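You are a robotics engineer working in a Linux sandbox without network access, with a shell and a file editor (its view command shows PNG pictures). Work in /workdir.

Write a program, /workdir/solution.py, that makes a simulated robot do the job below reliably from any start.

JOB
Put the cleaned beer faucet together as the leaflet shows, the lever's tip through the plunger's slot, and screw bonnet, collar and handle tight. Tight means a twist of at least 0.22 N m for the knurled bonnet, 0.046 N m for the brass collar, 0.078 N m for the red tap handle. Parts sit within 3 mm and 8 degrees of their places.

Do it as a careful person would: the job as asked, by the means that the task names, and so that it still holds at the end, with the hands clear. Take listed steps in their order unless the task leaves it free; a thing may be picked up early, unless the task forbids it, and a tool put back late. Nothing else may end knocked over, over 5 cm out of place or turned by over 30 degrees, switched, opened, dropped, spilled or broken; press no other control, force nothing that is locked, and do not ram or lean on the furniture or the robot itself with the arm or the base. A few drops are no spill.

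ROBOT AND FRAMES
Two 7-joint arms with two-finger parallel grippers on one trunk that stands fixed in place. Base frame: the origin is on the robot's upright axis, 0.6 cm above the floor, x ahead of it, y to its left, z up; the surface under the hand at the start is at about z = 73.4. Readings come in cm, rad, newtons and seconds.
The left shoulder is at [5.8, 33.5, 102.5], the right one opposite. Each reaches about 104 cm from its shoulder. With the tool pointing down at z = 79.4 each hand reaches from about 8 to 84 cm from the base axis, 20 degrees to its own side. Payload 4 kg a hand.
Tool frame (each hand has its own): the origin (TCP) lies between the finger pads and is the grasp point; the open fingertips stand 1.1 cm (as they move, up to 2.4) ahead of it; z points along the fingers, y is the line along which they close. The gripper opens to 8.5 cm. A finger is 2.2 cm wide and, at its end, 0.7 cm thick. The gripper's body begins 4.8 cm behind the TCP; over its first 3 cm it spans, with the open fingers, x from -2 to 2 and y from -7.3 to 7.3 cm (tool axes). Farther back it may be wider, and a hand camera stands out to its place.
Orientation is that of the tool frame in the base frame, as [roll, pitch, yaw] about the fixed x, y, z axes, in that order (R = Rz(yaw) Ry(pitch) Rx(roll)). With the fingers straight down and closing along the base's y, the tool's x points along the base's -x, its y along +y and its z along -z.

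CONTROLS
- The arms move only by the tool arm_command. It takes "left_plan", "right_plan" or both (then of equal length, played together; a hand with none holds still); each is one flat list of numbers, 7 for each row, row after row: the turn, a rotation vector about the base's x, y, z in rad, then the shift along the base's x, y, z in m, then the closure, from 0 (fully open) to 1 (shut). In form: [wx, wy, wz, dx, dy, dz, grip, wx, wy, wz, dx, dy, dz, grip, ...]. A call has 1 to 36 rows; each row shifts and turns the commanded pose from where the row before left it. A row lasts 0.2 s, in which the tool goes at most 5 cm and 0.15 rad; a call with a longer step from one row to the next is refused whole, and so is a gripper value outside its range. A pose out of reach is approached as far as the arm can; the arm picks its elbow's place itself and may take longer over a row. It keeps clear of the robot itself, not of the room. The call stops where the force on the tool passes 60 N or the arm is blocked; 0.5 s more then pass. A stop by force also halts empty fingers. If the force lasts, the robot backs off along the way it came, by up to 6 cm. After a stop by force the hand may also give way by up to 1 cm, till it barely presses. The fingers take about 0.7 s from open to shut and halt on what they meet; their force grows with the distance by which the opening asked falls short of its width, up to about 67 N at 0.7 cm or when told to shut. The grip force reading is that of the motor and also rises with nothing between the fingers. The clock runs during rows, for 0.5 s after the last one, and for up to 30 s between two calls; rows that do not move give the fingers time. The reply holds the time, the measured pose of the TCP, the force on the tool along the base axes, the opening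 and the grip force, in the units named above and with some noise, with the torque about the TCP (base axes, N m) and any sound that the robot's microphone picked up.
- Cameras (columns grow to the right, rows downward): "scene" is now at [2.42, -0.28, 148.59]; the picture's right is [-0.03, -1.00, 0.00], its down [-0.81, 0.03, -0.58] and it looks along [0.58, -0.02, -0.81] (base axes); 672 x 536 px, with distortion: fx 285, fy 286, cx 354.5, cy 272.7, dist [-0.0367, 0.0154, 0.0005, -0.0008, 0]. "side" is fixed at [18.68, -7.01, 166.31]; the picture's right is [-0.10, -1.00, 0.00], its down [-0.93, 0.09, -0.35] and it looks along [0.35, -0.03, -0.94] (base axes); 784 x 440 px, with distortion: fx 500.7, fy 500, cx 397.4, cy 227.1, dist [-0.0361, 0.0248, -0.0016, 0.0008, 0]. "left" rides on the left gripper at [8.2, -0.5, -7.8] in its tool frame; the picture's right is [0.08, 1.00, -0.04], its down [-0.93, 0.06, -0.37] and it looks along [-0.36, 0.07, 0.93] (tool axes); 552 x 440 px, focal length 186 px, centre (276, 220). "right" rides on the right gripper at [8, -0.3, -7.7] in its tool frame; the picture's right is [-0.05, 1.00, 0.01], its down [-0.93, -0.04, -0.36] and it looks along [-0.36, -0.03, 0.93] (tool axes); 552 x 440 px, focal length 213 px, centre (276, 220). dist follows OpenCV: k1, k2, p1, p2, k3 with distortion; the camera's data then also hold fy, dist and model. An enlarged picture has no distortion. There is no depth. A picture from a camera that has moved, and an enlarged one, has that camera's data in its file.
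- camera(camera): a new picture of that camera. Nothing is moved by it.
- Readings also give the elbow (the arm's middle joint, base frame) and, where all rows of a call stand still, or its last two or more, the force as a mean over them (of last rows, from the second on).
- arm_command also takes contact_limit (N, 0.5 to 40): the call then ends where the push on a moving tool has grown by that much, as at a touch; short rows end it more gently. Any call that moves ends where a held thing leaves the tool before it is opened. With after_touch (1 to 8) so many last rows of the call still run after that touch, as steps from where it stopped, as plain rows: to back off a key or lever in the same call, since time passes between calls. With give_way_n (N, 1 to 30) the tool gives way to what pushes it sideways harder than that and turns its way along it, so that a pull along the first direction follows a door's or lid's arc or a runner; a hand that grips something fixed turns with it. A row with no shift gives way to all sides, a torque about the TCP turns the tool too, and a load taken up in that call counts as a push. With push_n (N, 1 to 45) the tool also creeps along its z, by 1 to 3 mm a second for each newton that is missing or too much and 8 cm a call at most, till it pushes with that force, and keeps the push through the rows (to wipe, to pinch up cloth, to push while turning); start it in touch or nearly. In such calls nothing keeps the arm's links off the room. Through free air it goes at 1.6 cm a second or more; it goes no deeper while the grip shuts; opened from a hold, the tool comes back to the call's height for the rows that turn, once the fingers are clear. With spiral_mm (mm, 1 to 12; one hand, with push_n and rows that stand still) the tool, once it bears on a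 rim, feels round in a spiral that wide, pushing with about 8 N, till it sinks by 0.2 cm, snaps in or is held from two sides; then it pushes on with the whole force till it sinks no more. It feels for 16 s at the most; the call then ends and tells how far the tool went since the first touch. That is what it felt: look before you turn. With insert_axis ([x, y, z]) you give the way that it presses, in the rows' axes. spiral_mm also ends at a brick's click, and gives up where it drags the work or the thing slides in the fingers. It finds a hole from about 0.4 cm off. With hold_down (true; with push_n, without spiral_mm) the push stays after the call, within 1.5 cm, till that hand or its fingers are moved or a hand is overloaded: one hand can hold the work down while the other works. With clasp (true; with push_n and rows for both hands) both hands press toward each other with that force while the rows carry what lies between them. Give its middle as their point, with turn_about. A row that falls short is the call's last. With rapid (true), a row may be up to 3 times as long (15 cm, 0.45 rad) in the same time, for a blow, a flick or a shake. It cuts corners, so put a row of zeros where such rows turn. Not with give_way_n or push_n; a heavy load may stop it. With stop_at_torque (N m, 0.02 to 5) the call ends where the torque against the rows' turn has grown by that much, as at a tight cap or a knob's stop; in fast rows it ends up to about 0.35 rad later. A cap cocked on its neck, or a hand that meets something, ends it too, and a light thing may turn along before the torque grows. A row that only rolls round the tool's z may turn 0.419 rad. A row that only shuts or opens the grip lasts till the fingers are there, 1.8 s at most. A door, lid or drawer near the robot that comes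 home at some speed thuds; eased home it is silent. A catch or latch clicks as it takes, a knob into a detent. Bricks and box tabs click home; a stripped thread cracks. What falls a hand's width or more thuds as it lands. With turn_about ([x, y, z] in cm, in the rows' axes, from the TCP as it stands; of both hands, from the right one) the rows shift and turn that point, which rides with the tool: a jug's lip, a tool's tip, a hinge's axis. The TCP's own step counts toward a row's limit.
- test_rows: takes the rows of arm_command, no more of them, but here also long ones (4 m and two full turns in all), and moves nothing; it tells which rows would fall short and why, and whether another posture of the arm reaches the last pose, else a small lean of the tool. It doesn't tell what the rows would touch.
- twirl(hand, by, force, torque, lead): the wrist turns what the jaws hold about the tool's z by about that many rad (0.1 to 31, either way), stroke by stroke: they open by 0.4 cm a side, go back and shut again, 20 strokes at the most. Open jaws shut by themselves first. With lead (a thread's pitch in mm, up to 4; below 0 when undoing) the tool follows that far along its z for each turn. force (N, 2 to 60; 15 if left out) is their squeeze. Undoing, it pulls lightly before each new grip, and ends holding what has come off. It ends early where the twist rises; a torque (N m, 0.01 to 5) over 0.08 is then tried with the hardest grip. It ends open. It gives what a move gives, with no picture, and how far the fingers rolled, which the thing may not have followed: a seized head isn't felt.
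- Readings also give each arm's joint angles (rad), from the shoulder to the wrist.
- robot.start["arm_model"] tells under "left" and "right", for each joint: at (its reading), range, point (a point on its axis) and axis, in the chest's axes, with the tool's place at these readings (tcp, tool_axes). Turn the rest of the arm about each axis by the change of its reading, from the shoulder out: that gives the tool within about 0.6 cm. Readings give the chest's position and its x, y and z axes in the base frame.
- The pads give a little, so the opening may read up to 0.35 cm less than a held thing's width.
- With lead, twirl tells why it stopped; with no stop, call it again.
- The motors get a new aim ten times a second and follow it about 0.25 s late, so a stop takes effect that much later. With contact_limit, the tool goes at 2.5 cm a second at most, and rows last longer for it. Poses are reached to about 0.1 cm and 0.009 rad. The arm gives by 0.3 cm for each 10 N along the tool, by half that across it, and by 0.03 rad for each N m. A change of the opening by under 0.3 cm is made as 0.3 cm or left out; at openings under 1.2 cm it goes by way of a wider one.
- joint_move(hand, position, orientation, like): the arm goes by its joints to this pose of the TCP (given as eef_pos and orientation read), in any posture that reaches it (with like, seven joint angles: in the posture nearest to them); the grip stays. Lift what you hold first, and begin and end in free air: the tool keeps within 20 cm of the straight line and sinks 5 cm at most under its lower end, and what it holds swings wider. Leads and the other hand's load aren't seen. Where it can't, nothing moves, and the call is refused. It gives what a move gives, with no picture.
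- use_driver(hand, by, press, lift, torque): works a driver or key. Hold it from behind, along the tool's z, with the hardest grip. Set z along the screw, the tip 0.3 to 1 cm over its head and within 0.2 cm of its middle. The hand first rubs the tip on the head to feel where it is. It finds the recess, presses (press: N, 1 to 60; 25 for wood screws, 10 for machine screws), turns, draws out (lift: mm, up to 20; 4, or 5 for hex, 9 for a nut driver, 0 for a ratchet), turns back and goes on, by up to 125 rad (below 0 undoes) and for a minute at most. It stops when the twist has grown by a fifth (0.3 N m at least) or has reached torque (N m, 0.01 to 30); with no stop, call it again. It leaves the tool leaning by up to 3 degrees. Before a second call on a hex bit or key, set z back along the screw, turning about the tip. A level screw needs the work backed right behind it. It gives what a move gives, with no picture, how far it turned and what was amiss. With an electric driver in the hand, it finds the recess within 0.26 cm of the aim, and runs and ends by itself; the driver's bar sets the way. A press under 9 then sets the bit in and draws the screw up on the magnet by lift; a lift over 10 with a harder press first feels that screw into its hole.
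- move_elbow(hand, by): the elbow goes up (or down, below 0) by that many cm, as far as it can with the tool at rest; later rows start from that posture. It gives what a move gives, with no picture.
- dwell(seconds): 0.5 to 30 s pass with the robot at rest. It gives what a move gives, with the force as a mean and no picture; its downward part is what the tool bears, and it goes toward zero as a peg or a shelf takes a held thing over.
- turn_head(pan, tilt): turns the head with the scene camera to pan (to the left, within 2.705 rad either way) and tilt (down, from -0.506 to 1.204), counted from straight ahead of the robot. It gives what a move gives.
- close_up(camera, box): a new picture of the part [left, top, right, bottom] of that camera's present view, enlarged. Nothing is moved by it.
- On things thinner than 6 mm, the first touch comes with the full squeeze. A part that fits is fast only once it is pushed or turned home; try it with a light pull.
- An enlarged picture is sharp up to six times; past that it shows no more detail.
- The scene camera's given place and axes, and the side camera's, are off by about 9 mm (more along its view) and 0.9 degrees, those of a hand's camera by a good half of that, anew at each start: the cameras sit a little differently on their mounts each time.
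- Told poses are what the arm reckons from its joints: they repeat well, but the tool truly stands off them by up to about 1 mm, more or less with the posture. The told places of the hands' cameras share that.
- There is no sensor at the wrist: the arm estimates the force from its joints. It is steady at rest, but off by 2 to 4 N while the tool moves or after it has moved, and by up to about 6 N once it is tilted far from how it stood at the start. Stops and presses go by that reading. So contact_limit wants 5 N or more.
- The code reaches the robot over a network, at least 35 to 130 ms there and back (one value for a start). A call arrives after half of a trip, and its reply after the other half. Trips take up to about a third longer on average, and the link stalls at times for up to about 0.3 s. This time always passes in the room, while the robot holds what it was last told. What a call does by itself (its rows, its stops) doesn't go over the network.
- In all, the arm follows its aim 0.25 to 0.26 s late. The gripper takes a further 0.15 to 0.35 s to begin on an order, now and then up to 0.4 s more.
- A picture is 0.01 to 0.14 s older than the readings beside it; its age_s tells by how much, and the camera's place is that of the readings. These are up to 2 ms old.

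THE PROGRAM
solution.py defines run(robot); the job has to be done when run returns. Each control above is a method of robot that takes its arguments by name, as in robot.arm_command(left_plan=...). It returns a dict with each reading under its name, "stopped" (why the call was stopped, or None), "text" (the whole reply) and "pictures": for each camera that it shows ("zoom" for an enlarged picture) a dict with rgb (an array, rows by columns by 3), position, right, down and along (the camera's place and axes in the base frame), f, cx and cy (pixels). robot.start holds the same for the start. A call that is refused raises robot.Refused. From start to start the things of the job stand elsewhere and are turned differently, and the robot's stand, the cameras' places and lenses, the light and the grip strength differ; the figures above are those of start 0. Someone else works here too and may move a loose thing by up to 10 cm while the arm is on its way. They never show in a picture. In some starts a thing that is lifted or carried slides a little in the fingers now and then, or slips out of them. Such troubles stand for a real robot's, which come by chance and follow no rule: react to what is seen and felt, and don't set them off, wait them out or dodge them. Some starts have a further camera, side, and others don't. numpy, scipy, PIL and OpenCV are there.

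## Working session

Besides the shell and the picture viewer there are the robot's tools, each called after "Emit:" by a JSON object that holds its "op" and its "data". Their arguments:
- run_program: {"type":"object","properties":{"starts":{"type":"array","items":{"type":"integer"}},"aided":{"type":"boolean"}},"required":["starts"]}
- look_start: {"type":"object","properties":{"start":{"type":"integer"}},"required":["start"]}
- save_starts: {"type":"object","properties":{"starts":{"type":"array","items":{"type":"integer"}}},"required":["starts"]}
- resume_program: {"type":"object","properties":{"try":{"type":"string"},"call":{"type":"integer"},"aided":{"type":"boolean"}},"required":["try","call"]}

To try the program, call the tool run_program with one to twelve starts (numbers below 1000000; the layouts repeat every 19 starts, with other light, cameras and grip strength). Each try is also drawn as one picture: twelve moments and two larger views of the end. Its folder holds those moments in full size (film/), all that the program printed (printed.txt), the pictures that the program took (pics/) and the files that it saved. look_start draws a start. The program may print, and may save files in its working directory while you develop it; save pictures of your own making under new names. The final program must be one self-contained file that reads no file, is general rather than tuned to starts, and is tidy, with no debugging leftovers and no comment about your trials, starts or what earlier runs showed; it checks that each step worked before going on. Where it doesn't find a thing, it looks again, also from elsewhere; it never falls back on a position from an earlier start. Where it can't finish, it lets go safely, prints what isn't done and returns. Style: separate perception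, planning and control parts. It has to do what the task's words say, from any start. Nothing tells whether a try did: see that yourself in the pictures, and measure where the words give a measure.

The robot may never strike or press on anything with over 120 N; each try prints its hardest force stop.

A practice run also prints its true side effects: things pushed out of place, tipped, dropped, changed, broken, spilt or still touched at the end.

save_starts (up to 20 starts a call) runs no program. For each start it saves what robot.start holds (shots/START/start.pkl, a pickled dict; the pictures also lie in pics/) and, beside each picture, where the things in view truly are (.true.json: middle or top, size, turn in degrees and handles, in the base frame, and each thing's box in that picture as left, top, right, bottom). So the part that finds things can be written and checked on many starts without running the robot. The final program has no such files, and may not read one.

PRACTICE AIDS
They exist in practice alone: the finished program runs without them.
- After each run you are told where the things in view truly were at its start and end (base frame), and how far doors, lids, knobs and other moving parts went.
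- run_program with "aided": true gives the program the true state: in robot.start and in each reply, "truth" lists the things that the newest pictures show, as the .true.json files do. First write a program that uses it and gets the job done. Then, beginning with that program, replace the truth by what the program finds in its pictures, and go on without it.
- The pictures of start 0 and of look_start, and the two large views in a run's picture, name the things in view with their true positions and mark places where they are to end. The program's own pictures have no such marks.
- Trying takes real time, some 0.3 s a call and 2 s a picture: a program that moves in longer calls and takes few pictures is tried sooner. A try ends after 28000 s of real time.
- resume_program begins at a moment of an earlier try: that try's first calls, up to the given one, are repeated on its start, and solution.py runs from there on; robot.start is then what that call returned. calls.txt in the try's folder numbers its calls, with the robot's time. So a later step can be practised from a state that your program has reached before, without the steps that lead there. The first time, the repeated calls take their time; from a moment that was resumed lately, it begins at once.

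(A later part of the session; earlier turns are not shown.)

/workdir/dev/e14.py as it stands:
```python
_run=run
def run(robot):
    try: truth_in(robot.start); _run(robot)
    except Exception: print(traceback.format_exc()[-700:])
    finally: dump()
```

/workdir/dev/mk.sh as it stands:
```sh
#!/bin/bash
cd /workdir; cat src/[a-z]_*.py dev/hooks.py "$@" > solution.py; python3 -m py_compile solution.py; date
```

```bash
cd /workdir && cat src/g_bench.py
```

```text
# ======================================================================================
# Perception: the things on the table
# ======================================================================================

def best_of(bodies):
    return max(filter(None, bodies), key=lambda body: body.support, default=None)


def spot(solids, views, height, scale=1.0, growth=0.0, cell=0.55, turns=yaws(40), reach=(24, 32, 0)):
    """The best placing of a thing that stands at a known height anywhere in the views."""
    found = []
    for view in views:
        middle = view.on_level(view.size / 2, height)
        guesses = [Body(solids, middle, axes, scale) for axes in turns]
        found += search(guesses, [view], cell, reach, Z * np.pi / 20, growth)
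    return best_of(found)


def measure_faucet(rough, views):
    """Place and size of the faucet, from hand pictures taken some way apart."""
    guesses = [rough.moved(growth=more) for more in (-0.03, 0, 0.03)]
    found = search(guesses, views, 0.25, (4, 4, 2.5), 0.05 * Z, 0.012, count=2)[0]
    return fit(found, views, 0.3, 0.02 * Z, 0.02)


def change_map(before, after):
    """How much two pictures of the same view differ at each pixel, against their noise."""
    difference = after.tone - before.tone * np.median(after.tone / before.tone, axis=(0, 1))
    difference = cv2.GaussianBlur(difference, (0, 0), 1.5) - cv2.GaussianBlur(difference, (0, 0), 12)
    energy = cv2.GaussianBlur((difference ** 2).sum(axis=2), (0, 0), 5)
    return energy / np.median(energy)


def changes(earlier, later, height):
    """The places at which two sets of the same views differ, the plainest first."""
    found, places = [], []
    for before, after in zip(earlier, later):
        change = change_map(before, after)
        peaks = (change == ndimage.maximum_filter(change, 21)) & (change > 6)
        found += zip(change[peaks], after.on_level(np.argwhere(peaks)[:, ::-1], height))
    for _, place in sorted(found, key=lambda peak: -peak[0]):
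        if all(length(place - other) > 4 for other in places):
            places.append(place)
    return places


def has_changed(body, earlier, later, screens):
    """Whether the views have changed where the body is; None if they don't show that place."""
    samples = []
    for before, after in zip(earlier, later):
        pixels = after.visible(body, screens)
        if len(pixels) > 4:
            samples += list(after.sample(change_map(before, after), pixels[None])[0])
    return bool(np.median(samples) > 50) if samples else None


def lying(part):
    """The axes of a part that lies on its side, and the height of its foot."""
    profile = part.solids[0].profile
    sides = ConvexHull(np.vstack([profile, profile * [-1, 1]])).equations
    out, up, offset = max(sides[sides[:, 0] > 0.9], key=lambda side: side[1] * part.height / 2 + side[2])
    return turn(Y * np.arctan2(out, -up)), -offset


def postures(part):
    """The ways in which a part can rest on flat ground: for each, its turns and the foot's height."""
    axes, height = lying(part)
    if part is not PLUNGER:
        yield [np.eye(3)], 0
    if part not in WASHERS:
        yield [spin @ axes for spin in yaws(24)], height
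    if part is BONNET:
        yield [UPSIDE_DOWN], part.height


class Bench:
    """What is known of the things on the table."""

    FOUND, PLAIN, SURE, CERTAIN = 0.37, 0.48, 0.55, 0.68  # shares of an outline that have to lie on edges
    ODD, USUAL = 0.88, 1.2  # how much that share counts for a part that leans, and for one in its holder
    BLUR = 0.15             # how far off a depth that is judged from one picture may be

    def __init__(self, faucet):
        self.faucet, self.scale = faucet, faucet.scale
        self.table = faucet.at(-Z * FAUCET_HEIGHT)[2]
        self.stands = {}     # the board, the plunger's rest and the leaflet
        self.parts = {}      # where each part was last, unless it is in a hand
        self.fitted = set()  # the parts that were seen in their seats

    def goal(self, part, along, spin=np.eye(3)):
        """A part on its way into the faucet."""
        axes = self.faucet.axes @ part.axes @ spin
        return Body(part.solids, self.faucet.position + axes[:, 2] * along * self.scale, axes, self.scale)

    def along(self, part, body):
        return self.goal(part, 0).local(body.position)[2]

    def engages(self, part, body):
        """Whether the part, placed so, is in the faucet or on its stem."""
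        foot = self.goal(part, 0).local(body.position)
        return length(foot[:2]) < 0.7 and part.seat - 1.2 < foot[2] < part.mouth - 0.1

    def bodies(self, but=None):
        return [self.faucet, *(body for key, body in {**self.stands, **self.parts}.items() if key != but)]

    def ceiling(self):
        """A height that clears the faucet and all its parts."""
        return max(body.skin[:, 2].max() for body in self.bodies(but="leaflet")) + 1.5

    def ground(self, points):
        """The height of the table, or of the plate that lies on it, at each of the points."""
        heights = np.full(np.shape(points)[:-1], self.table)
        for stand in filter(None, (self.faucet, self.stands.get("rest"), self.stands.get("board"))):
            corner = stand.solids[0].corners.max(axis=0)
            heights = np.where((abs(stand.local(points)) < corner)[..., :2].all(axis=-1),
                               stand.at(corner)[2], heights)
        return heights

    # ---- stands

    def find_stands(self, views, wide_view):
        board = spot(LOADED_BOARD, views, self.table, self.scale, cell=0.7)
        rest = spot(LOADED_REST, views, self.table, self.scale, cell=0.4)
        if rest.support < self.SURE:
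            rest = best_of([rest, spot(REST, views, self.table, self.scale, cell=0.4)])
        facing = [axes for axes in yaws(40) if axes[0, 1] > 0.7]
        leaflet = spot(LEAFLET, [wide_view], self.table, 1.0, 0.04, 1.6, facing, (36, 48, 0))
        for name, solids, body in (("board", BOARD, board), ("rest", REST, rest), ("leaflet", LEAFLET, leaflet)):
            show(name, body)  # DEV
            if body.support > self.FOUND:
                self.stands[name] = Body(solids, body.position, body.axes, body.scale)

    def follow_board(self, view):
        """Fit the board anew; tells whether it is still about where it was."""
        board = search([self.stands["board"]], [view], 0.25, (1.2, 1.2, 0), 0.05 * Z, count=1,
                       screens=self.bodies(but="board"))[0]
        show("board", board)  # DEV
        if board.support > self.FOUND:
            self.stands["board"] = board
        return board.support > self.FOUND

    def follow_faucet(self, views):
        """Fit the faucet anew, so that the errors of this arm's posture drop out."""
        faucet = fit(self.faucet, views, 0.2, 0.01 * Z, screens=self.bodies()[1:], spreads=WIDE)
        show("faucet", faucet)  # DEV
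        if faucet.support > self.FOUND:
            for part in self.fitted:
                self.parts[part] = self.parts[part].seen_from(self.faucet).riding(faucet)
            self.faucet = faucet

    # ---- loose parts

    def _likeliest(self, part, candidates, view):
        """The candidate that best has both the part's outline and its colour, if any does."""
        others = self.bodies(but=part)
        for body in candidates:
            colours = view.colours(body, others)
            likeness = np.mean(part.looks(*colours.T)) if len(colours) else 0
            body.detail = body.support, likeness, np.median(colours, axis=0) if len(colours) else 0  # DEV
            body.support *= min(1, likeness / 0.4)
        for body in sorted(candidates, key=lambda body: -body.support)[:2]: show(part.name, body)  # DEV
        return best_of(body for body in candidates if body.support > self.FOUND)

    def _around(self, part, guess, view, reach):
        upright = abs(guess.axis[2]) > 0.9
        return search([guess], [view], 0.16, (reach, reach, 0), Z * (0 if upright else 0.25), count=3,
                      screens=self.bodies(but=part))

    def _grounded(self, body, view):
        """The body moved along the line of sight until it just touches the ground."""
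        sight = unit(body.middle - view.eye)
        skins = body.skin + np.arange(-2, 2, 0.04)[:, None, None] * sight
        clear = (skins[..., 2] > self.ground(skins) - 0.02).all(axis=1)
        return body.moved(skins[clear.argmin() - 1, 0] - body.skin[0])

    def _propped(self, part, seen, view):
        """Placings of a part that is seen about there, if it leans on something."""
        guesses = [self._grounded(seen.swung(seen.axes @ lean, seen.middle), view)
                   for lean in grid(0.13, (0.52, 0.52, 0))]
        found, screens = [], self.bodies(but=part)
        for guess in best_distinct(slide(guesses, [view], 0.12, (0.8, 0.8, 0), None), 3):
            guess = fit(guess, [view], (0.2, 0.2, 0), 0.08, screens=screens)
            found.append(fit(self._grounded(guess, view), [view], (0.2, 0.2, 0), 0.03, screens=screens))
        return found

    def _has_room(self, part, body):
        return all(other.contains(body.skin + 0.1 * Z).mean() < 0.03 for other in self.bodies(but=part))

    def track(self, part, view, reach):
        """The part, if it is within `reach` of where it was and rests in much the same way."""
        found, others = self._around(part, self.parts[part], view, reach), self.bodies(but=part)
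        leaning = [fit(found[0], [view], 0.3, 0.1 * (X + Y), screens=others, spreads=WIDE)]
        if not self.engages(part, self.parts[part]):
            if found[0].support < self.SURE:
                leaning += [body for body in self._propped(part, found[0], view) if self._has_room(part, body)]
            weigh_anew(found + leaning, view, others)
        for body in leaning:
            body.support *= self.ODD
        return self._likeliest(part, found + leaning, view)

    def find(self, part, view, near, reach):
        """The part, if it rests in any way within `reach` of the given point."""
        at_home, loose, stand, others = [], [], self.stands.get(part.stand), self.bodies(but=part)
        for holder in part.holders if stand else ():
            for spin in yaws(2 if part is PLUNGER else 1):
                guess = Body(part.solids, stand.at(spin @ holder), stand.axes @ spin @ part.axes, self.scale)
                if view.shows(view.project(guess.middle)):
                    at_home += self._around(part, guess, view, 0.4)
        for turns, height in postures(part):
            foot = level(near) + Z * (self.ground(near) + height * self.scale)
            guesses = [Body(part.solids, foot - level(axes @ part.solids[0].middle) * self.scale, axes, self.scale)
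                       for axes in turns]
            loose += search(guesses, [view], 0.2, (reach, reach, 0), Z * (len(turns) > 1) * np.pi / 12,
                            count=6, screens=others, ground=self.ground)
        propped = [best_of(self._propped(part, body, view)) for body in best_distinct(loose, 4)]
        found = [body for body in loose + propped if self._has_room(part, body)]
        taken = [body.middle for other, body in self.parts.items() if other is not part]
        found = [body for body in found + at_home if all(length(body.middle - middle) > 1 for middle in taken)]
        weigh_anew(found, view, others)
        for body in at_home + propped:
            body.support *= self.USUAL if body in at_home else self.ODD
        return self._likeliest(part, found, view)

    def find_parts(self, stand, view, reach):
        """Find the parts that belong on a stand: the tall ones and the plain ones first."""
        for least in (self.CERTAIN, self.FOUND):
            for part in (HANDLE, BONNET, LEVER, BLUE_WASHER, BLACK_WASHER, COLLAR, PLUNGER):
                if part.stand == stand and part not in self.parts:
                    found = self.find(part, view, self.stands[stand].position, reach)
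                    if found and found.support > least:
                        self.parts[part] = found

    def follow_parts(self, wanted, view):
        """Check on a part and its neighbours, any of which may have been moved."""
        near, board = self.parts[wanted].middle, self.stands.get("board")
        board_stays = not board or length(level(board.position - near)) > 9 or self.follow_board(view)
        for part, last in self.parts.items():
            if part not in self.fitted and length(level(last.middle - near)) < 7:
                found = self.track(part, view, 1.2)
                if board_stays and (not found or found.support < self.SURE):
                    found = best_of([found, self.find(part, view, last.middle, 11)])
                if not found and part is wanted:
                    raise Setback(f"the {part.name} isn't where it was")
                self.parts[part] = found or last

    def pinpoint(self, part, view):
        """Place the part from a close picture."""
        found = self.track(part, view, 0.8)
        if not found:
            raise Setback(f"the {part.name} isn't where it was")
        if part is PLUNGER and not self.engages(part, found):
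            found = slot_turned(found, view, 0.25)
        self.parts[part] = found

    # ---- parts on the faucet

    def stem_top(self, views):
        """The top of the lever, which may lean in the neck."""
        upright = Body(STEM, self.faucet.at(Z * BALL_MIDDLE), self.faucet.axes, self.scale)
        screens = self.bodies(but=LEVER)
        leaning = [upright.moved(spin=spin) for spin in grid(0.04, (0.2, 0.2, 0))]
        likeliest = max(leaning, key=lambda stem: sum(match(stem, np.zeros((1, 3)), view, 0.1) for view in views))
        stem, other = (fit(guess, views, 0.015, 0.03, screens=screens) for guess in (upright, likeliest))
        show("stem", stem); show("stem", other)  # DEV
        return (other if other.support > stem.support + 0.1 else stem).at(Z * (STEM_TOP - BALL_MIDDLE))

    def _leaning_levers(self, spin, view):
        """Placings of a lever that stands askew in the neck."""
        guesses = [self.goal(LEVER, LEVER.seat + 0.7, spin).swung(lean, self.faucet.at(Z * NECK_TOP))
                   for lean in grid(0.07, (0.35, 0.35, 0))]
        return [fit(guess, [view], (0.08, 0.08, 0.2), 0.05 * (X + Y), screens=self.bodies(but=LEVER))
                for guess in best_distinct(slide(guesses, [view], 0.1, (0.1, 0.1, 0.7), None), 3)]

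    def review(self, part, view, felt_home):
        """Look for the part on the faucet; gives how far along its way in it sits, or None.

        A part that no hand has felt to go home has to be seen more plainly, and if it is keyed,
        it doesn't count as fitted.
        """
        self.follow_faucet([view])
        last, screens = self.parts[part], self.bodies(but=part)
        spin = turn(Z * heading(last.seen_from(self.goal(part, 0)).axes[:, 0]))
        alongs = np.arange((part.tight or part.seat) - 0.2, part.mouth, 0.05)
        origin = self.goal(part, part.seat, spin)
        scores = match(origin, np.outer(alongs - part.seat, origin.axis) * self.scale, view, 0.08)
        peaks = np.argsort(np.where(scores == ndimage.maximum_filter(scores, 7), -scores, 1))[:3]
        guesses = [self.goal(part, along, spin) for along in (*alongs[peaks], part.seat, part.tight or part.seat)]
        if part in WASHERS:  # they have play round the stem
            guesses += slide([origin], [view], 0.05, (0.25, 0.25, 0), None)
        found = [fit(guess, [view], 0.04, 0.02, screens=screens) for guess in guesses]
        if part is LEVER and not felt_home:
            found += self._leaning_levers(spin, view)
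            weigh_anew(found, view, screens)
        body = self._likeliest(part, found, view)
        self.fitted.discard(part)
        if not body or (body.support < self.PLAIN and not felt_home):
            return None
        self.parts[part], along = body, self.along(part, body)
        note("along", part.name, along)  # DEV
        if along < part.seat + part.leeway + self.BLUR and (felt_home or not part.keyed):
            self.fitted.add(part)
        return along


def in_hand(part, held, view):
    """How the part lies in the fingers now; it may have slid or swung between the pads."""
    def merit(body):
        """The support, less what it takes to believe in such a slide: down is likelier than across."""
        shift = (body.at(grip) - held.at(grip)) @ axes.T
        return body.support - 0.2 * length(shift[:2]) - 0.06 * abs(shift[2]) - 0.15 * angle_of(body, held) ** 0.5

    axes, view, grip = view.hand.axes, view.from_tool(), Z * part.hold
    swung = [held.swung(Y * angle, held.at(grip)) for angle in np.linspace(-1.4, 1.4, 29)]
    cocked = [held.swung(spin, held.at(grip)) for spin in grid(0.1, (0.2, 0.2, 0) if part in WASHERS else (0, 0, 0))]
    guesses = [held, *slide([held], [view], 0.04, (0.25, 0, 0.25), None),
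               *best_distinct(slide(cocked, [view], 0.05, (0.25, 0, 1.5), None, peaks=2), 2),
               *search(swung, [view], 0.1, (1.2, 0, 1.8), 0.1 * Y, count=2)]
    found = [fit(body, [view], (0.06, 0.04, 0.06), (0.01, 0.02, 0.01), spreads=WIDE) for body in guesses]
    show("held was", held); show("held same", found[0]); show("held other", max(found, key=merit))  # DEV
    found = max(found, key=merit)
    return slot_turned(found, view, 0.08) if part is PLUNGER else found


def slot_turned(plunger, view, least):
    """The plunger, rolled to where its slot breaks the shank's even sheen, if that is over `least`."""
    def tones(start, end):
        points = [[(SHANK_RADIUS * np.cos(angle), SHANK_RADIUS * np.sin(angle), z) for angle in angles]
                  for z in np.linspace(start, end, 12)]
        return view.sample(view.tone, view.project(plunger.at(points)))

    angles = heading(plunger.local(view.eye)) + np.linspace(-1.25, 1.25, 72)
    within = tones(SLOT_START + 0.1, SLOT_END - 0.1)
    beside = tones(SLOT_START - 0.4, SLOT_START - 0.1), tones(SLOT_END + 0.1, SLOT_END + 0.4)
    oddness = np.minimum(*(np.linalg.norm(within - side.mean(axis=0), axis=2) for side in beside))
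    oddness = np.log(oddness.mean(axis=0) + 4 * view.grain)
    rolls = np.radians(np.arange(-90, 90, 2))
    gaps = abs(SHANK_RADIUS * np.sin(angles - rolls[:, None])) < SLOT_WIDTH / 2
    likeness = np.corrcoef(oddness, gaps)[0, 1:]
    roll = rolls[likeness.argmax()]
    note("roll", np.degrees(roll), likeness.max())  # DEV
    return plunger.moved(spin=plunger.axis * roll) if abs(roll) > least else plunger
```

```bash
cd /workdir && cat src/h_plan.py
```

```text
# ======================================================================================
# Planning
# ======================================================================================

UPPER_ARM, FOREARM, WRIST_TO_TCP, REACH = 42.1, 31.4, 30.95, 72.3
SPARE = 1.0  # how much wider than a part the jaws open
LIFT = 4.2   # how far the hand rises to be clear of a part


def carrier(held, body):
    """The pose of the hand that brings a held body to the given place."""
    axes = body.axes @ held.axes.T
    return pose(body.position - axes @ held.position, axes)


def wrist(arm, hand):
    return hand.position - WRIST_TO_TCP * hand.axis - arm.shoulder


def reaches(arm, hand):
    return length(wrist(arm, hand)) < REACH + 0.3


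def within_reach(arm, hand):
    """The pose, leaned outward as far as the arm needs to get there."""
    for _ in range(60):
        if reaches(arm, hand):
            break
        hand = hand.moved(spin=0.015 * unit(np.cross(hand.axis, hand.position - arm.shoulder)))
    return hand


def backed_off(hand, by=LIFT):
    """The pose raised in the plane of the pads, so that they slide past what lies between them."""
    closing = hand.axes[:, 1]
    return pose(hand.position + by * unit(Z - closing * closing[2]), hand.axes)


def strain(arm, hand):
    """How awkward a pose is for the arm; infinite if its joints can't do it."""
    way, lean = wrist(arm, hand), np.arccos(np.clip(-hand.axis[2], -1, 1))
    span = length(way)
    if not 32 < span < REACH or lean > 1:
        return np.inf
    way = way / span
    dip = np.arccos((span ** 2 + FOREARM ** 2 - UPPER_ARM ** 2) / (2 * span * FOREARM))
    forearm = (way * np.cos(dip) - unit(Z - way * way[2]) * np.sin(dip)) @ hand.axes
    bend, roll = np.arccos(forearm[2]), arm.sign * heading(-forearm) % (2 * np.pi)
    elbow_ahead = (span * way - FOREARM * hand.axes @ forearm) @ unit(level(way))
    margin = min(bend - 0.42, 1.98 - bend, roll - 0.35, 5.25 - roll, (elbow_ahead - 3) / 30, (REACH - span) / 6)
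    if margin < 0:
        return np.inf
    return 2 * lean + 0.04 * (roll - 2) ** 2 + 0.08 * max(span - 69, 0) + 12 * max(0.1 - margin, 0)


class Surroundings:
    """The things that a hand has to keep clear of."""

    def __init__(self, bench, but=None):
        self.bench, self.bodies = bench, bench.bodies(but)
        skins = [skin for body in self.bodies for skin in body.skins]
        self.points = np.vstack(skins)
        self.firsts = np.cumsum([0] + [len(skin) for skin in skins[:-1]])

    def crowding(self, hand, opening, finger_room=0.9):
        """How cramped a pose is; infinite if the hand would touch something."""
        solids = gripper(round(opening, 1))
        fingers, bulk = pads(round(opening, 1)) + solids[2:4], solids[4:] + [HAND_CAMERA]
        if min(hand.at(solid.corners)[:, 2].min() for solid in bulk) < self.bench.table + 0.8:
            return np.inf
        points = hand.local(self.points)
        gaps = np.ones(len(points))
        for group, margin in ((fingers, finger_room), (bulk, 3.0)):
            for solid in group:
                near = ((points - solid.middle) ** 2).sum(axis=1) < (solid.radius + margin) ** 2
                gaps[near] = np.minimum(gaps[near], solid.gaps(points[near]) / margin)
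        gaps = np.minimum.reduceat(gaps, self.firsts)
        return np.inf if gaps.min() < 0.04 else float(np.sum((1 - gaps) ** 2))

    def blocks(self, hand, width):
        """Whether something is in the way of a hand that comes down to the pose and closes to the width."""
        way = [backed_off(hand, LIFT / 2), *(backed_off(hand).moved(Z * rise) for rise in range(0, 12, 2))]
        return self.crowding(hand, width) == np.inf or any(self.crowding(hand, width + SPARE) == np.inf for hand in way)

    def blindness(self, hand, point):
        """A cost for a pose from above which the hand's camera can't see the point."""
        eye = hand.at(HAND_CAMERA.corners.max(axis=0) * [0.85, 0, 1]) + 3 * Z
        return 0.7 * any(body.hides(point[None], eye)[0] for body in self.bodies)


@dataclass
class Grasp:
    hand: Body    # the tool's pose
    hold: float   # where along the part the pads close
    width: float  # between the pads, once they have closed
    low: bool     # whether the ground keeps the fingers from going as deep as they should
    cost: float


@lru_cache(maxsize=64)
def fingertips(*openings):
    return np.vstack([pad.corners for opening in openings for pad in pads(round(opening, 1))])


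def thickness(held):
    """How far apart the pads are when they hold a body so."""
    x, y, z = held.skin.T
    return min(2 * abs(y[(abs(x) < 1.05) & (z < 2.4)]).max(initial=0), 8.0)


def held_lengthwise(held):
    return abs(held.axis[2]) > 0.88


def hand_at(part, body, hold, axes, width):
    """The pose in which the pads close on a point of the part's axis."""
    return pose(body.at(Z * hold) + axes[:, 2] * (part.depth * body.scale - fingertip_reach(width)), axes)


def proper_holds(part, body):
    """The holds with which a part is best put on: place along it, the tool's axes, width."""
    if part is PLUNGER:
        spins, pitches = yaws(90), np.arange(-110, -69, 10)
    elif abs(body.axis[2]) > 0.9:
        spins, pitches = yaws(24), np.arange(-24, 25, 4)
    else:
        spins, pitches = [turn(Z * heading(body.axes[2])) @ spin for spin in yaws(2)], np.arange(-55, 56, 5)
    for pitch in turn(np.outer(np.radians(pitches), Y)):
        for spin in spins:
            yield part.hold, body.axes @ spin @ pitch @ DOWN, part.width * body.scale


def makeshift_holds(part, body):
    """Other holds, with which a part can at least be lifted out of an awkward place."""
    solid, bearing = part.solids[0], heading(body.axis)
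    if abs(body.axis[2]) > 0.9:
        holds = [(part.hold, yaw) for yaw in np.arange(24) * np.pi / 12]
    else:
        holds = [(hold, bearing + flip) for hold in np.arange(solid.bottom + 0.5, part.height) for flip in (0, np.pi)]
        holds += [(part.height / 2, bearing + side * np.pi / 2) for side in (-1, 1)]
    for hold, yaw in holds:
        for pitch in np.radians(np.arange(-54, 55, 9)):
            axes = pointing_down(yaw) @ turn(Y * pitch)
            yield hold, axes, thickness(body.seen_from(hand_at(part, body, hold, axes, part.width)))


def grasps(part, body, holds, bench):
    """The holds as grasps, with the fingertips raised off the ground and shifted where that helps."""
    for hold, axes, width in holds(part, body):
        if axes[2, 2] > -0.55 or width + SPARE > 8.5:
            continue
        target, tips = body.at(Z * hold), fingertips(round(width, 1), round(width + SPARE, 1))
        height = target[2] - bench.ground(target)
        for shift in (0, -0.4, 0.4, -0.8, 0.8) if height < 0.8 or holds is makeshift_holds else (0,):
            hand = pose(hand_at(part, body, hold, axes, width).position + shift * unit(level(axes[:, 0])), axes)
            rise = max((bench.ground(hand.at(tips)) + 0.12 - hand.at(tips)[:, 2]).max(), 0)
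            hand.position[2] += rise
            cover = -pads(0)[1].gaps(hand.local(target) * [1, 0, 1] + 0.32 * Y)
            if cover > min(0.1, height - 0.17) and (rise < 0.15 or abs(axes[2, 1]) < 0.04):
                cost = 0.4 * abs(shift) + 0.05 * abs(hold - part.height / 2) - 2 * (cover - 0.33)
                yield Grasp(hand, hold, width, rise > 0, cost)


def following(grasp, planned, body):
    """The grasp's pose, shifted and turned about the vertical to where the part now is."""
    before, after = planned.at(Z * grasp.hold), body.at(Z * grasp.hold)
    yaw = wrapped(heading(body.axis) - heading(planned.axis)) * (abs(body.axis[2]) < 0.7)
    return grasp.hand.swung(Z * yaw, before).moved(after - before)


def release_point(part, held):
    """How far in a part is carried; one with fingertips beyond its foot slides the last bit."""
    return part.seat + max(0.08 - held.local(fingertips(part.width))[:, 2].min(), 0)


def seats(part, held, bench):
    """The places on the faucet that a held part can be put in."""
    if part is PLUNGER:  # only with its nose toward the hand's camera
        spins = [spin @ turn(Z * roll) for spin in yaws(2) for roll in (0, -0.16, 0.16) if held.axis[0] < 0]
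    else:
        spins = yaws(24)
    return [bench.goal(part, release_point(part, held), spin) for spin in spins]


def free_spot(bench, part):
    """The point of the table before the faucet that is farthest from all other things."""
    points = bench.faucet.at(-Z * FAUCET_HEIGHT) - 5 * X + grid(2, (4, 16, 0))
    gaps = [np.linalg.norm(level(points - body.middle), axis=1) - body.extent
            for body in bench.bodies(but=part) if body.solids is not LEAFLET]
    return points[np.min(gaps, axis=0).argmax()]


def standing_room(part, held, bench):
    """Places on the table where a part can stand."""
    foot = free_spot(bench, part)
    return [Body(part.solids, foot, spin, bench.scale) for spin in yaws(24) if not part.keyed]


def room_on_rest(part, held, bench):
    """The ways in which the plunger can lie on its rest, pointing much as it will in the faucet."""
    rest = bench.stands.get(part.stand)
    places = [Body(part.solids, rest.at(way @ NOSE_ON_REST), rest.axes @ way @ part.axes @ spin, bench.scale)
              for way in yaws(2) for spin in yaws(24) if part is PLUNGER and rest]
    return [place for place in places if place.axis @ bench.faucet.axes[:, 0] > 0]


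def lying_room(part, held, bench):
    """Places on the table where a part can be laid, so that a hand gets at either end."""
    axes, height = lying(part)
    middle = free_spot(bench, part) + Z * height * bench.scale
    across = [bench.faucet.axes @ spin @ axes for spin in yaws(1 if part is PLUNGER else 2) if part not in WASHERS]
    places = [Body(part.solids, middle - level(axes[:, 2]) * part.height / 2, axes @ spin, bench.scale)
              for axes in across for spin in yaws(48)]
    return [place for place in places if abs(carrier(held, place).axes[2, 1]) < 0.1]


def upside_down_room(part, held, bench):
    """Places on the table for a bonnet that can't be turned over where it lies."""
    foot = free_spot(bench, part) + Z * part.height * bench.scale
    return [Body(part.solids, foot, spin @ UPSIDE_DOWN, bench.scale) for spin in yaws(24) if part is BONNET]


ON_FAUCET, ON_TABLE = (seats,), (standing_room, room_on_rest, lying_room, upside_down_room)


def skew(part, held, place, bench):
    """How far the plunger's slot, or the lever's blade, is turned from the way it has to go."""
    if part is PLUNGER:
        return abs(wrapped(heading(place.axes[2]), np.pi))
    if part is LEVER and held_lengthwise(held):
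        return abs(wrapped(heading(place.seen_from(bench.faucet).axes[:, 0]), np.pi))
    return 0.0


def best_place(arm, part, held, places, surroundings, bound=np.inf):
    """The cost and the place at which a held part is best let go of, if under the bound."""
    options = []
    for place in places:
        hand, askew = carrier(held, place), 4 * skew(part, held, place, surroundings.bench)
        cost = strain(arm, hand)
        if cost + askew < bound:
            back = place.axis * (part.mouth + part.stand_off - part.seat) * place.scale
            options.append((askew + max(cost, strain(arm, pose(hand.position + back, hand.axes))), place, hand))
    best = bound, None
    for cost, place, hand in sorted(options, key=lambda option: option[0]):
        if cost >= best[0]:
            break
        cost += surroundings.crowding(hand.moved(0.5 * place.axis), thickness(held) + SPARE) / 4
        if cost < best[0]:
            best = cost, place
    return best


def plan_placing(arm, part, held, bench, kinds):
    """The best place for a held part, of the first kind that the arm can get to; or None."""
    surroundings = Surroundings(bench, but=part)
    places = (best_place(arm, part, held, kind(part, held, bench), surroundings)[1] for kind in kinds)
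    return next(filter(None, places), None)


def staleness(hand, failed):
    """A cost for a grasp from the same side as failed ones, and more if it is at the same place too."""
    alike = [other for other in failed if hand.axes[:, 0] @ other.axes[:, 0] > 0.8]
    return 0.4 * len(alike) + sum(length(hand.position - other.position) < 1.2 for other in alike) ** 2


def plan_pick(arms, part, bench, failed):
    """The arm and the grasp that best take a part to the faucet, or else to a handier place."""
    body, surroundings = bench.parts[part], Surroundings(bench, but=part)

    @lru_cache
    def options(holds):
        found = [(grasp.cost + staleness(grasp.hand, failed)
                  + max(strain(arm, grasp.hand), strain(arm, backed_off(grasp.hand))), arm, grasp)
                 for grasp in grasps(part, body, holds, bench) for arm in arms]
        return sorted(found, key=lambda option: option[0])

    @lru_cache(maxsize=None)
    def hindrance(hand, width):
        cost = surroundings.crowding(hand, width + SPARE)
        if cost == np.inf or surroundings.blocks(hand, width):
            return np.inf
        return cost + surroundings.blindness(hand, body.at(Z * part.hold))

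    best = np.inf, None, None
    for detour, holds, kind in ((0, proper_holds, seats), (5, makeshift_holds, seats),
                                *((8 + 2 * rank, makeshift_holds, kind) for rank, kind in enumerate(ON_TABLE))):
        for cost, arm, grasp in options(holds) if detour < best[0] else ():
            if cost + detour >= best[0]:
                break
            cost += detour + hindrance(grasp.hand, grasp.width)
            if cost < best[0]:
                held = body.seen_from(grasp.hand)
                more, place = best_place(arm, part, held, kind(part, held, bench), surroundings, best[0] - cost)
                if place:
                    best = cost + more, arm, grasp
                    names = kind.__name__, holds.__name__  # DEV
    if not best[1]:
        raise Setback(f"there is no way to take the {part.name}")
    note("plan", part.name, names[0], best[0], best[1].side, best[1]._split(best[2].hand, 2.7), names[1], best[2].width)  # DEV
    return best[1:]


def twirling_pose(part, bench, along, spin):
    body = bench.goal(part, along, spin)
    return hand_at(part, body, part.hold, body.axes @ DOWN, part.width * bench.scale)


def plan_twirl(arms, part, bench):
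    """The arm, and its turn about the stem, with which a part is best screwed down."""
    def cost(option):
        arm, spin = option
        hand = twirling_pose(part, bench, part.seat + 1, spin)
        return strain(arm, hand) + 0.005 * length(hand.position - arm.position)

    best = min(((arm, spin) for arm in arms for spin in yaws(24)), key=cost)
    if cost(best) == np.inf:
        raise Setback(f"no hand reaches the {part.name} from above")
    return best


def plan_look(arms, point, bench):
    """The arm and the pose with which a hand hovers over a point; None if there is no room."""
    arm = min(arms, key=lambda arm: length(point - arm.shoulder))
    hand = overhead(arm, pose(point, pointing_down(1.6 * arm.sign)), bench.ceiling())
    return (arm, hand) if Surroundings(bench).crowding(hand, 4.0) < 1 else None


def overhead(arm, hand, ceiling):
    """The pose raised until the hand clears the ceiling."""
    points = np.vstack([solid.corners for solid in (*gripper(round(arm.opening, 1)), HAND_CAMERA)])
    return within_reach(arm, hand.moved(Z * max(ceiling - hand.at(points)[:, 2].min(), 0)))


def low_way(way, height, load, arm, bench):
    """A level way, raised early enough for hand and load to pass all things and to end at the height."""
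    surroundings = Surroundings(bench)
    things = KDTree(surroundings.points)
    rises, rise = [], 0.0
    for hand in way:
        while rise < 30 and (things.query(load.riding(hand).skin + Z * rise)[0].min() < 2
                             or surroundings.crowding(hand.moved(Z * rise), arm.width, 2.0) > 0):
            rise += 0.5
        rises.append(rise)
    rises.append(max(rise, height - way[-1].position[2]))
    return [within_reach(arm, hand.moved(Z * rise)) for hand, *both in zip(way, rises, rises[1:])
            for rise in sorted(set(both))]
```

```bash
cd /workdir && dev/mk.sh dev/e14.py && cat dev/sb.sh dev/lg.sh dev/around.sh dev/e17.py
```

```text
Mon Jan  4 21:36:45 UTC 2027
#!/bin/bash
# sb.sh RUN : setbacks with line numbers
grep -n "^Setback" /workdir/runs/$1/log.txt | sed -E 's/Setback with the [a-z]* //; s/stopped in row [0-9]+ \([a-z ]*\): //' | cut -c1-46 | tr '\n' ';'; echo
#!/bin/bash
# lg.sh RUN from to [keep-part-regex] [width]
f=/workdir/runs/$1/log.txt
if [[ $2 =~ ^[0-9]+$ ]]; then sed -n "$2,$3p" $f; else sed -n "/$2/,/$3/p" $f; fi | grep -v "  view \| n2 d\[[-0. 1-9]*\] *p" | awk -v k="${4:-.}" '!/FIT/ || $0~k' | sed -E 's/; the commanded pose.*//; s/J\[[^]]*\]//; s/ +/ /g; s/\[ /[/g; s/ \]/]/g; s/\{.contact_limit.: ([0-9]+)\}/cl\1/; s/\] s[0-9.]+ sup/] sup/; s/valve //; s/ball lever/lever/; s/(ball|friction) washer//; s/knurled //; s/brass //; s/red tap //; s/the force on the tool changed.*/CONTACT/; s/ x \[[^]]*\]//; s/(\.[0-9][0-9])[0-9]+/\1/g; s/(sup[0-9.]+ [0-9.]+ [0-9.]+) \[[^]]*\]/\1/' | cut -c1-${5:-170}
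#!/bin/bash
# around.sh RUN k before after regex [width]: log round the k-th setback
n=$(grep -n "^Setback" /workdir/runs/$1/log.txt | sed -n "$2p" | cut -d: -f1); echo "== $1 line $n"
/workdir/dev/lg.sh $1 $((n-$3)) $((n+$4)) "$5" 260 | sed -E 's/lean\[[-0. ]*\] //; s/ g0\.[0-9]//; s/^ \[[0-9.]+\]//; s/.insert_axis.: \[[^]]*\]//' | uniq | cut -c1-${6:-150}
# Recovery test (practice only): each part is once let go somewhere along its carry.
import random
_run=run; _carry=Assembly.carry; _fit=Assembly.fit; DROPPED=[]; NOW=[None]; SUM=[]
def print(*a):
    _print(*a,file=_LOG,flush=True); s=' '.join(map(str,a))
    if s.startswith('Setback'):
        s=s.split(': ',1)[1]
        for k,v in (('left the tool','LOST'),('force on the tool','CONTACT'),('where it was','moved'),('test release','T')):
            if k in s: s=v
        SUM[-1]+=' /'+s[:34]
    elif 'end of test' not in s: SUM.append(s[:700 if 'Not done' not in s else 40])
def carry(self, hand):
    part,arm=NOW[0],self.arm
    if DROPPED.count(part)<WHICH.get(part,0) and TAG[0].startswith('insert') and length(level(arm.position-hand.position))+abs(arm.position[2]-hand.position[2])>6:
        DROPPED.append(part); rng=random.Random(int(self.bench.table*1000)+len(DROPPED)+SEED); tag('drop '+part.name)
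        way=low_way(arm.way_to(pose(level(hand.position) + Z * arm.position[2], hand.axes)),hand.position[2], self.held, arm, self.bench)
        way=arm.way_to(*way,step=1.6); k=rng.randrange(1,len(way)); g=1-arm.opening/8.5
        if k>25: arm.go(*way[1:k-20],step=1.7); way=way[k-21:]; k=21
        rows=[np.r_[turn_vector(b.axes@a.axes.T),(b.position-a.position)/100] for a,b in zip(way,way[1:])]
        plan=[float(v) for i,row in enumerate((rows+[np.zeros(6)]*5)[:k+4]) for v in (*row, g if i<k else max(g-0.22,0))]
        arm._call(arm.robot.arm_command,**{arm.side+'_plan':plan}); arm.aim=arm.pose; arm.play(rest=5)
        raise Setback('test release')
    _carry(self,hand)
def fit_(self,part):
    if PARTS.index(part)>max(map(PARTS.index,WHICH)): raise Setback('end of test')
    NOW[0]=part; SUM.append(part.name.split()[0 if part in WASHERS else -1]+':')
    try: _fit(self,part)
    except Setback:
        SUM[-1]+=' FAILED'
        if part not in (PLUNGER,*WASHERS): raise
        self.free_hand(part)
Assembly.carry=carry; Assembly.fit=fit_; WHICH={PLUNGER:3,LEVER:3}; SEED=10; Assembly.TRIES=12
def run(robot):
    try: truth_in(robot.start); _run(robot)
    except Exception: print(traceback.format_exc()[-700:])
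    finally: dump(); _print('\n'.join(SUM))
```

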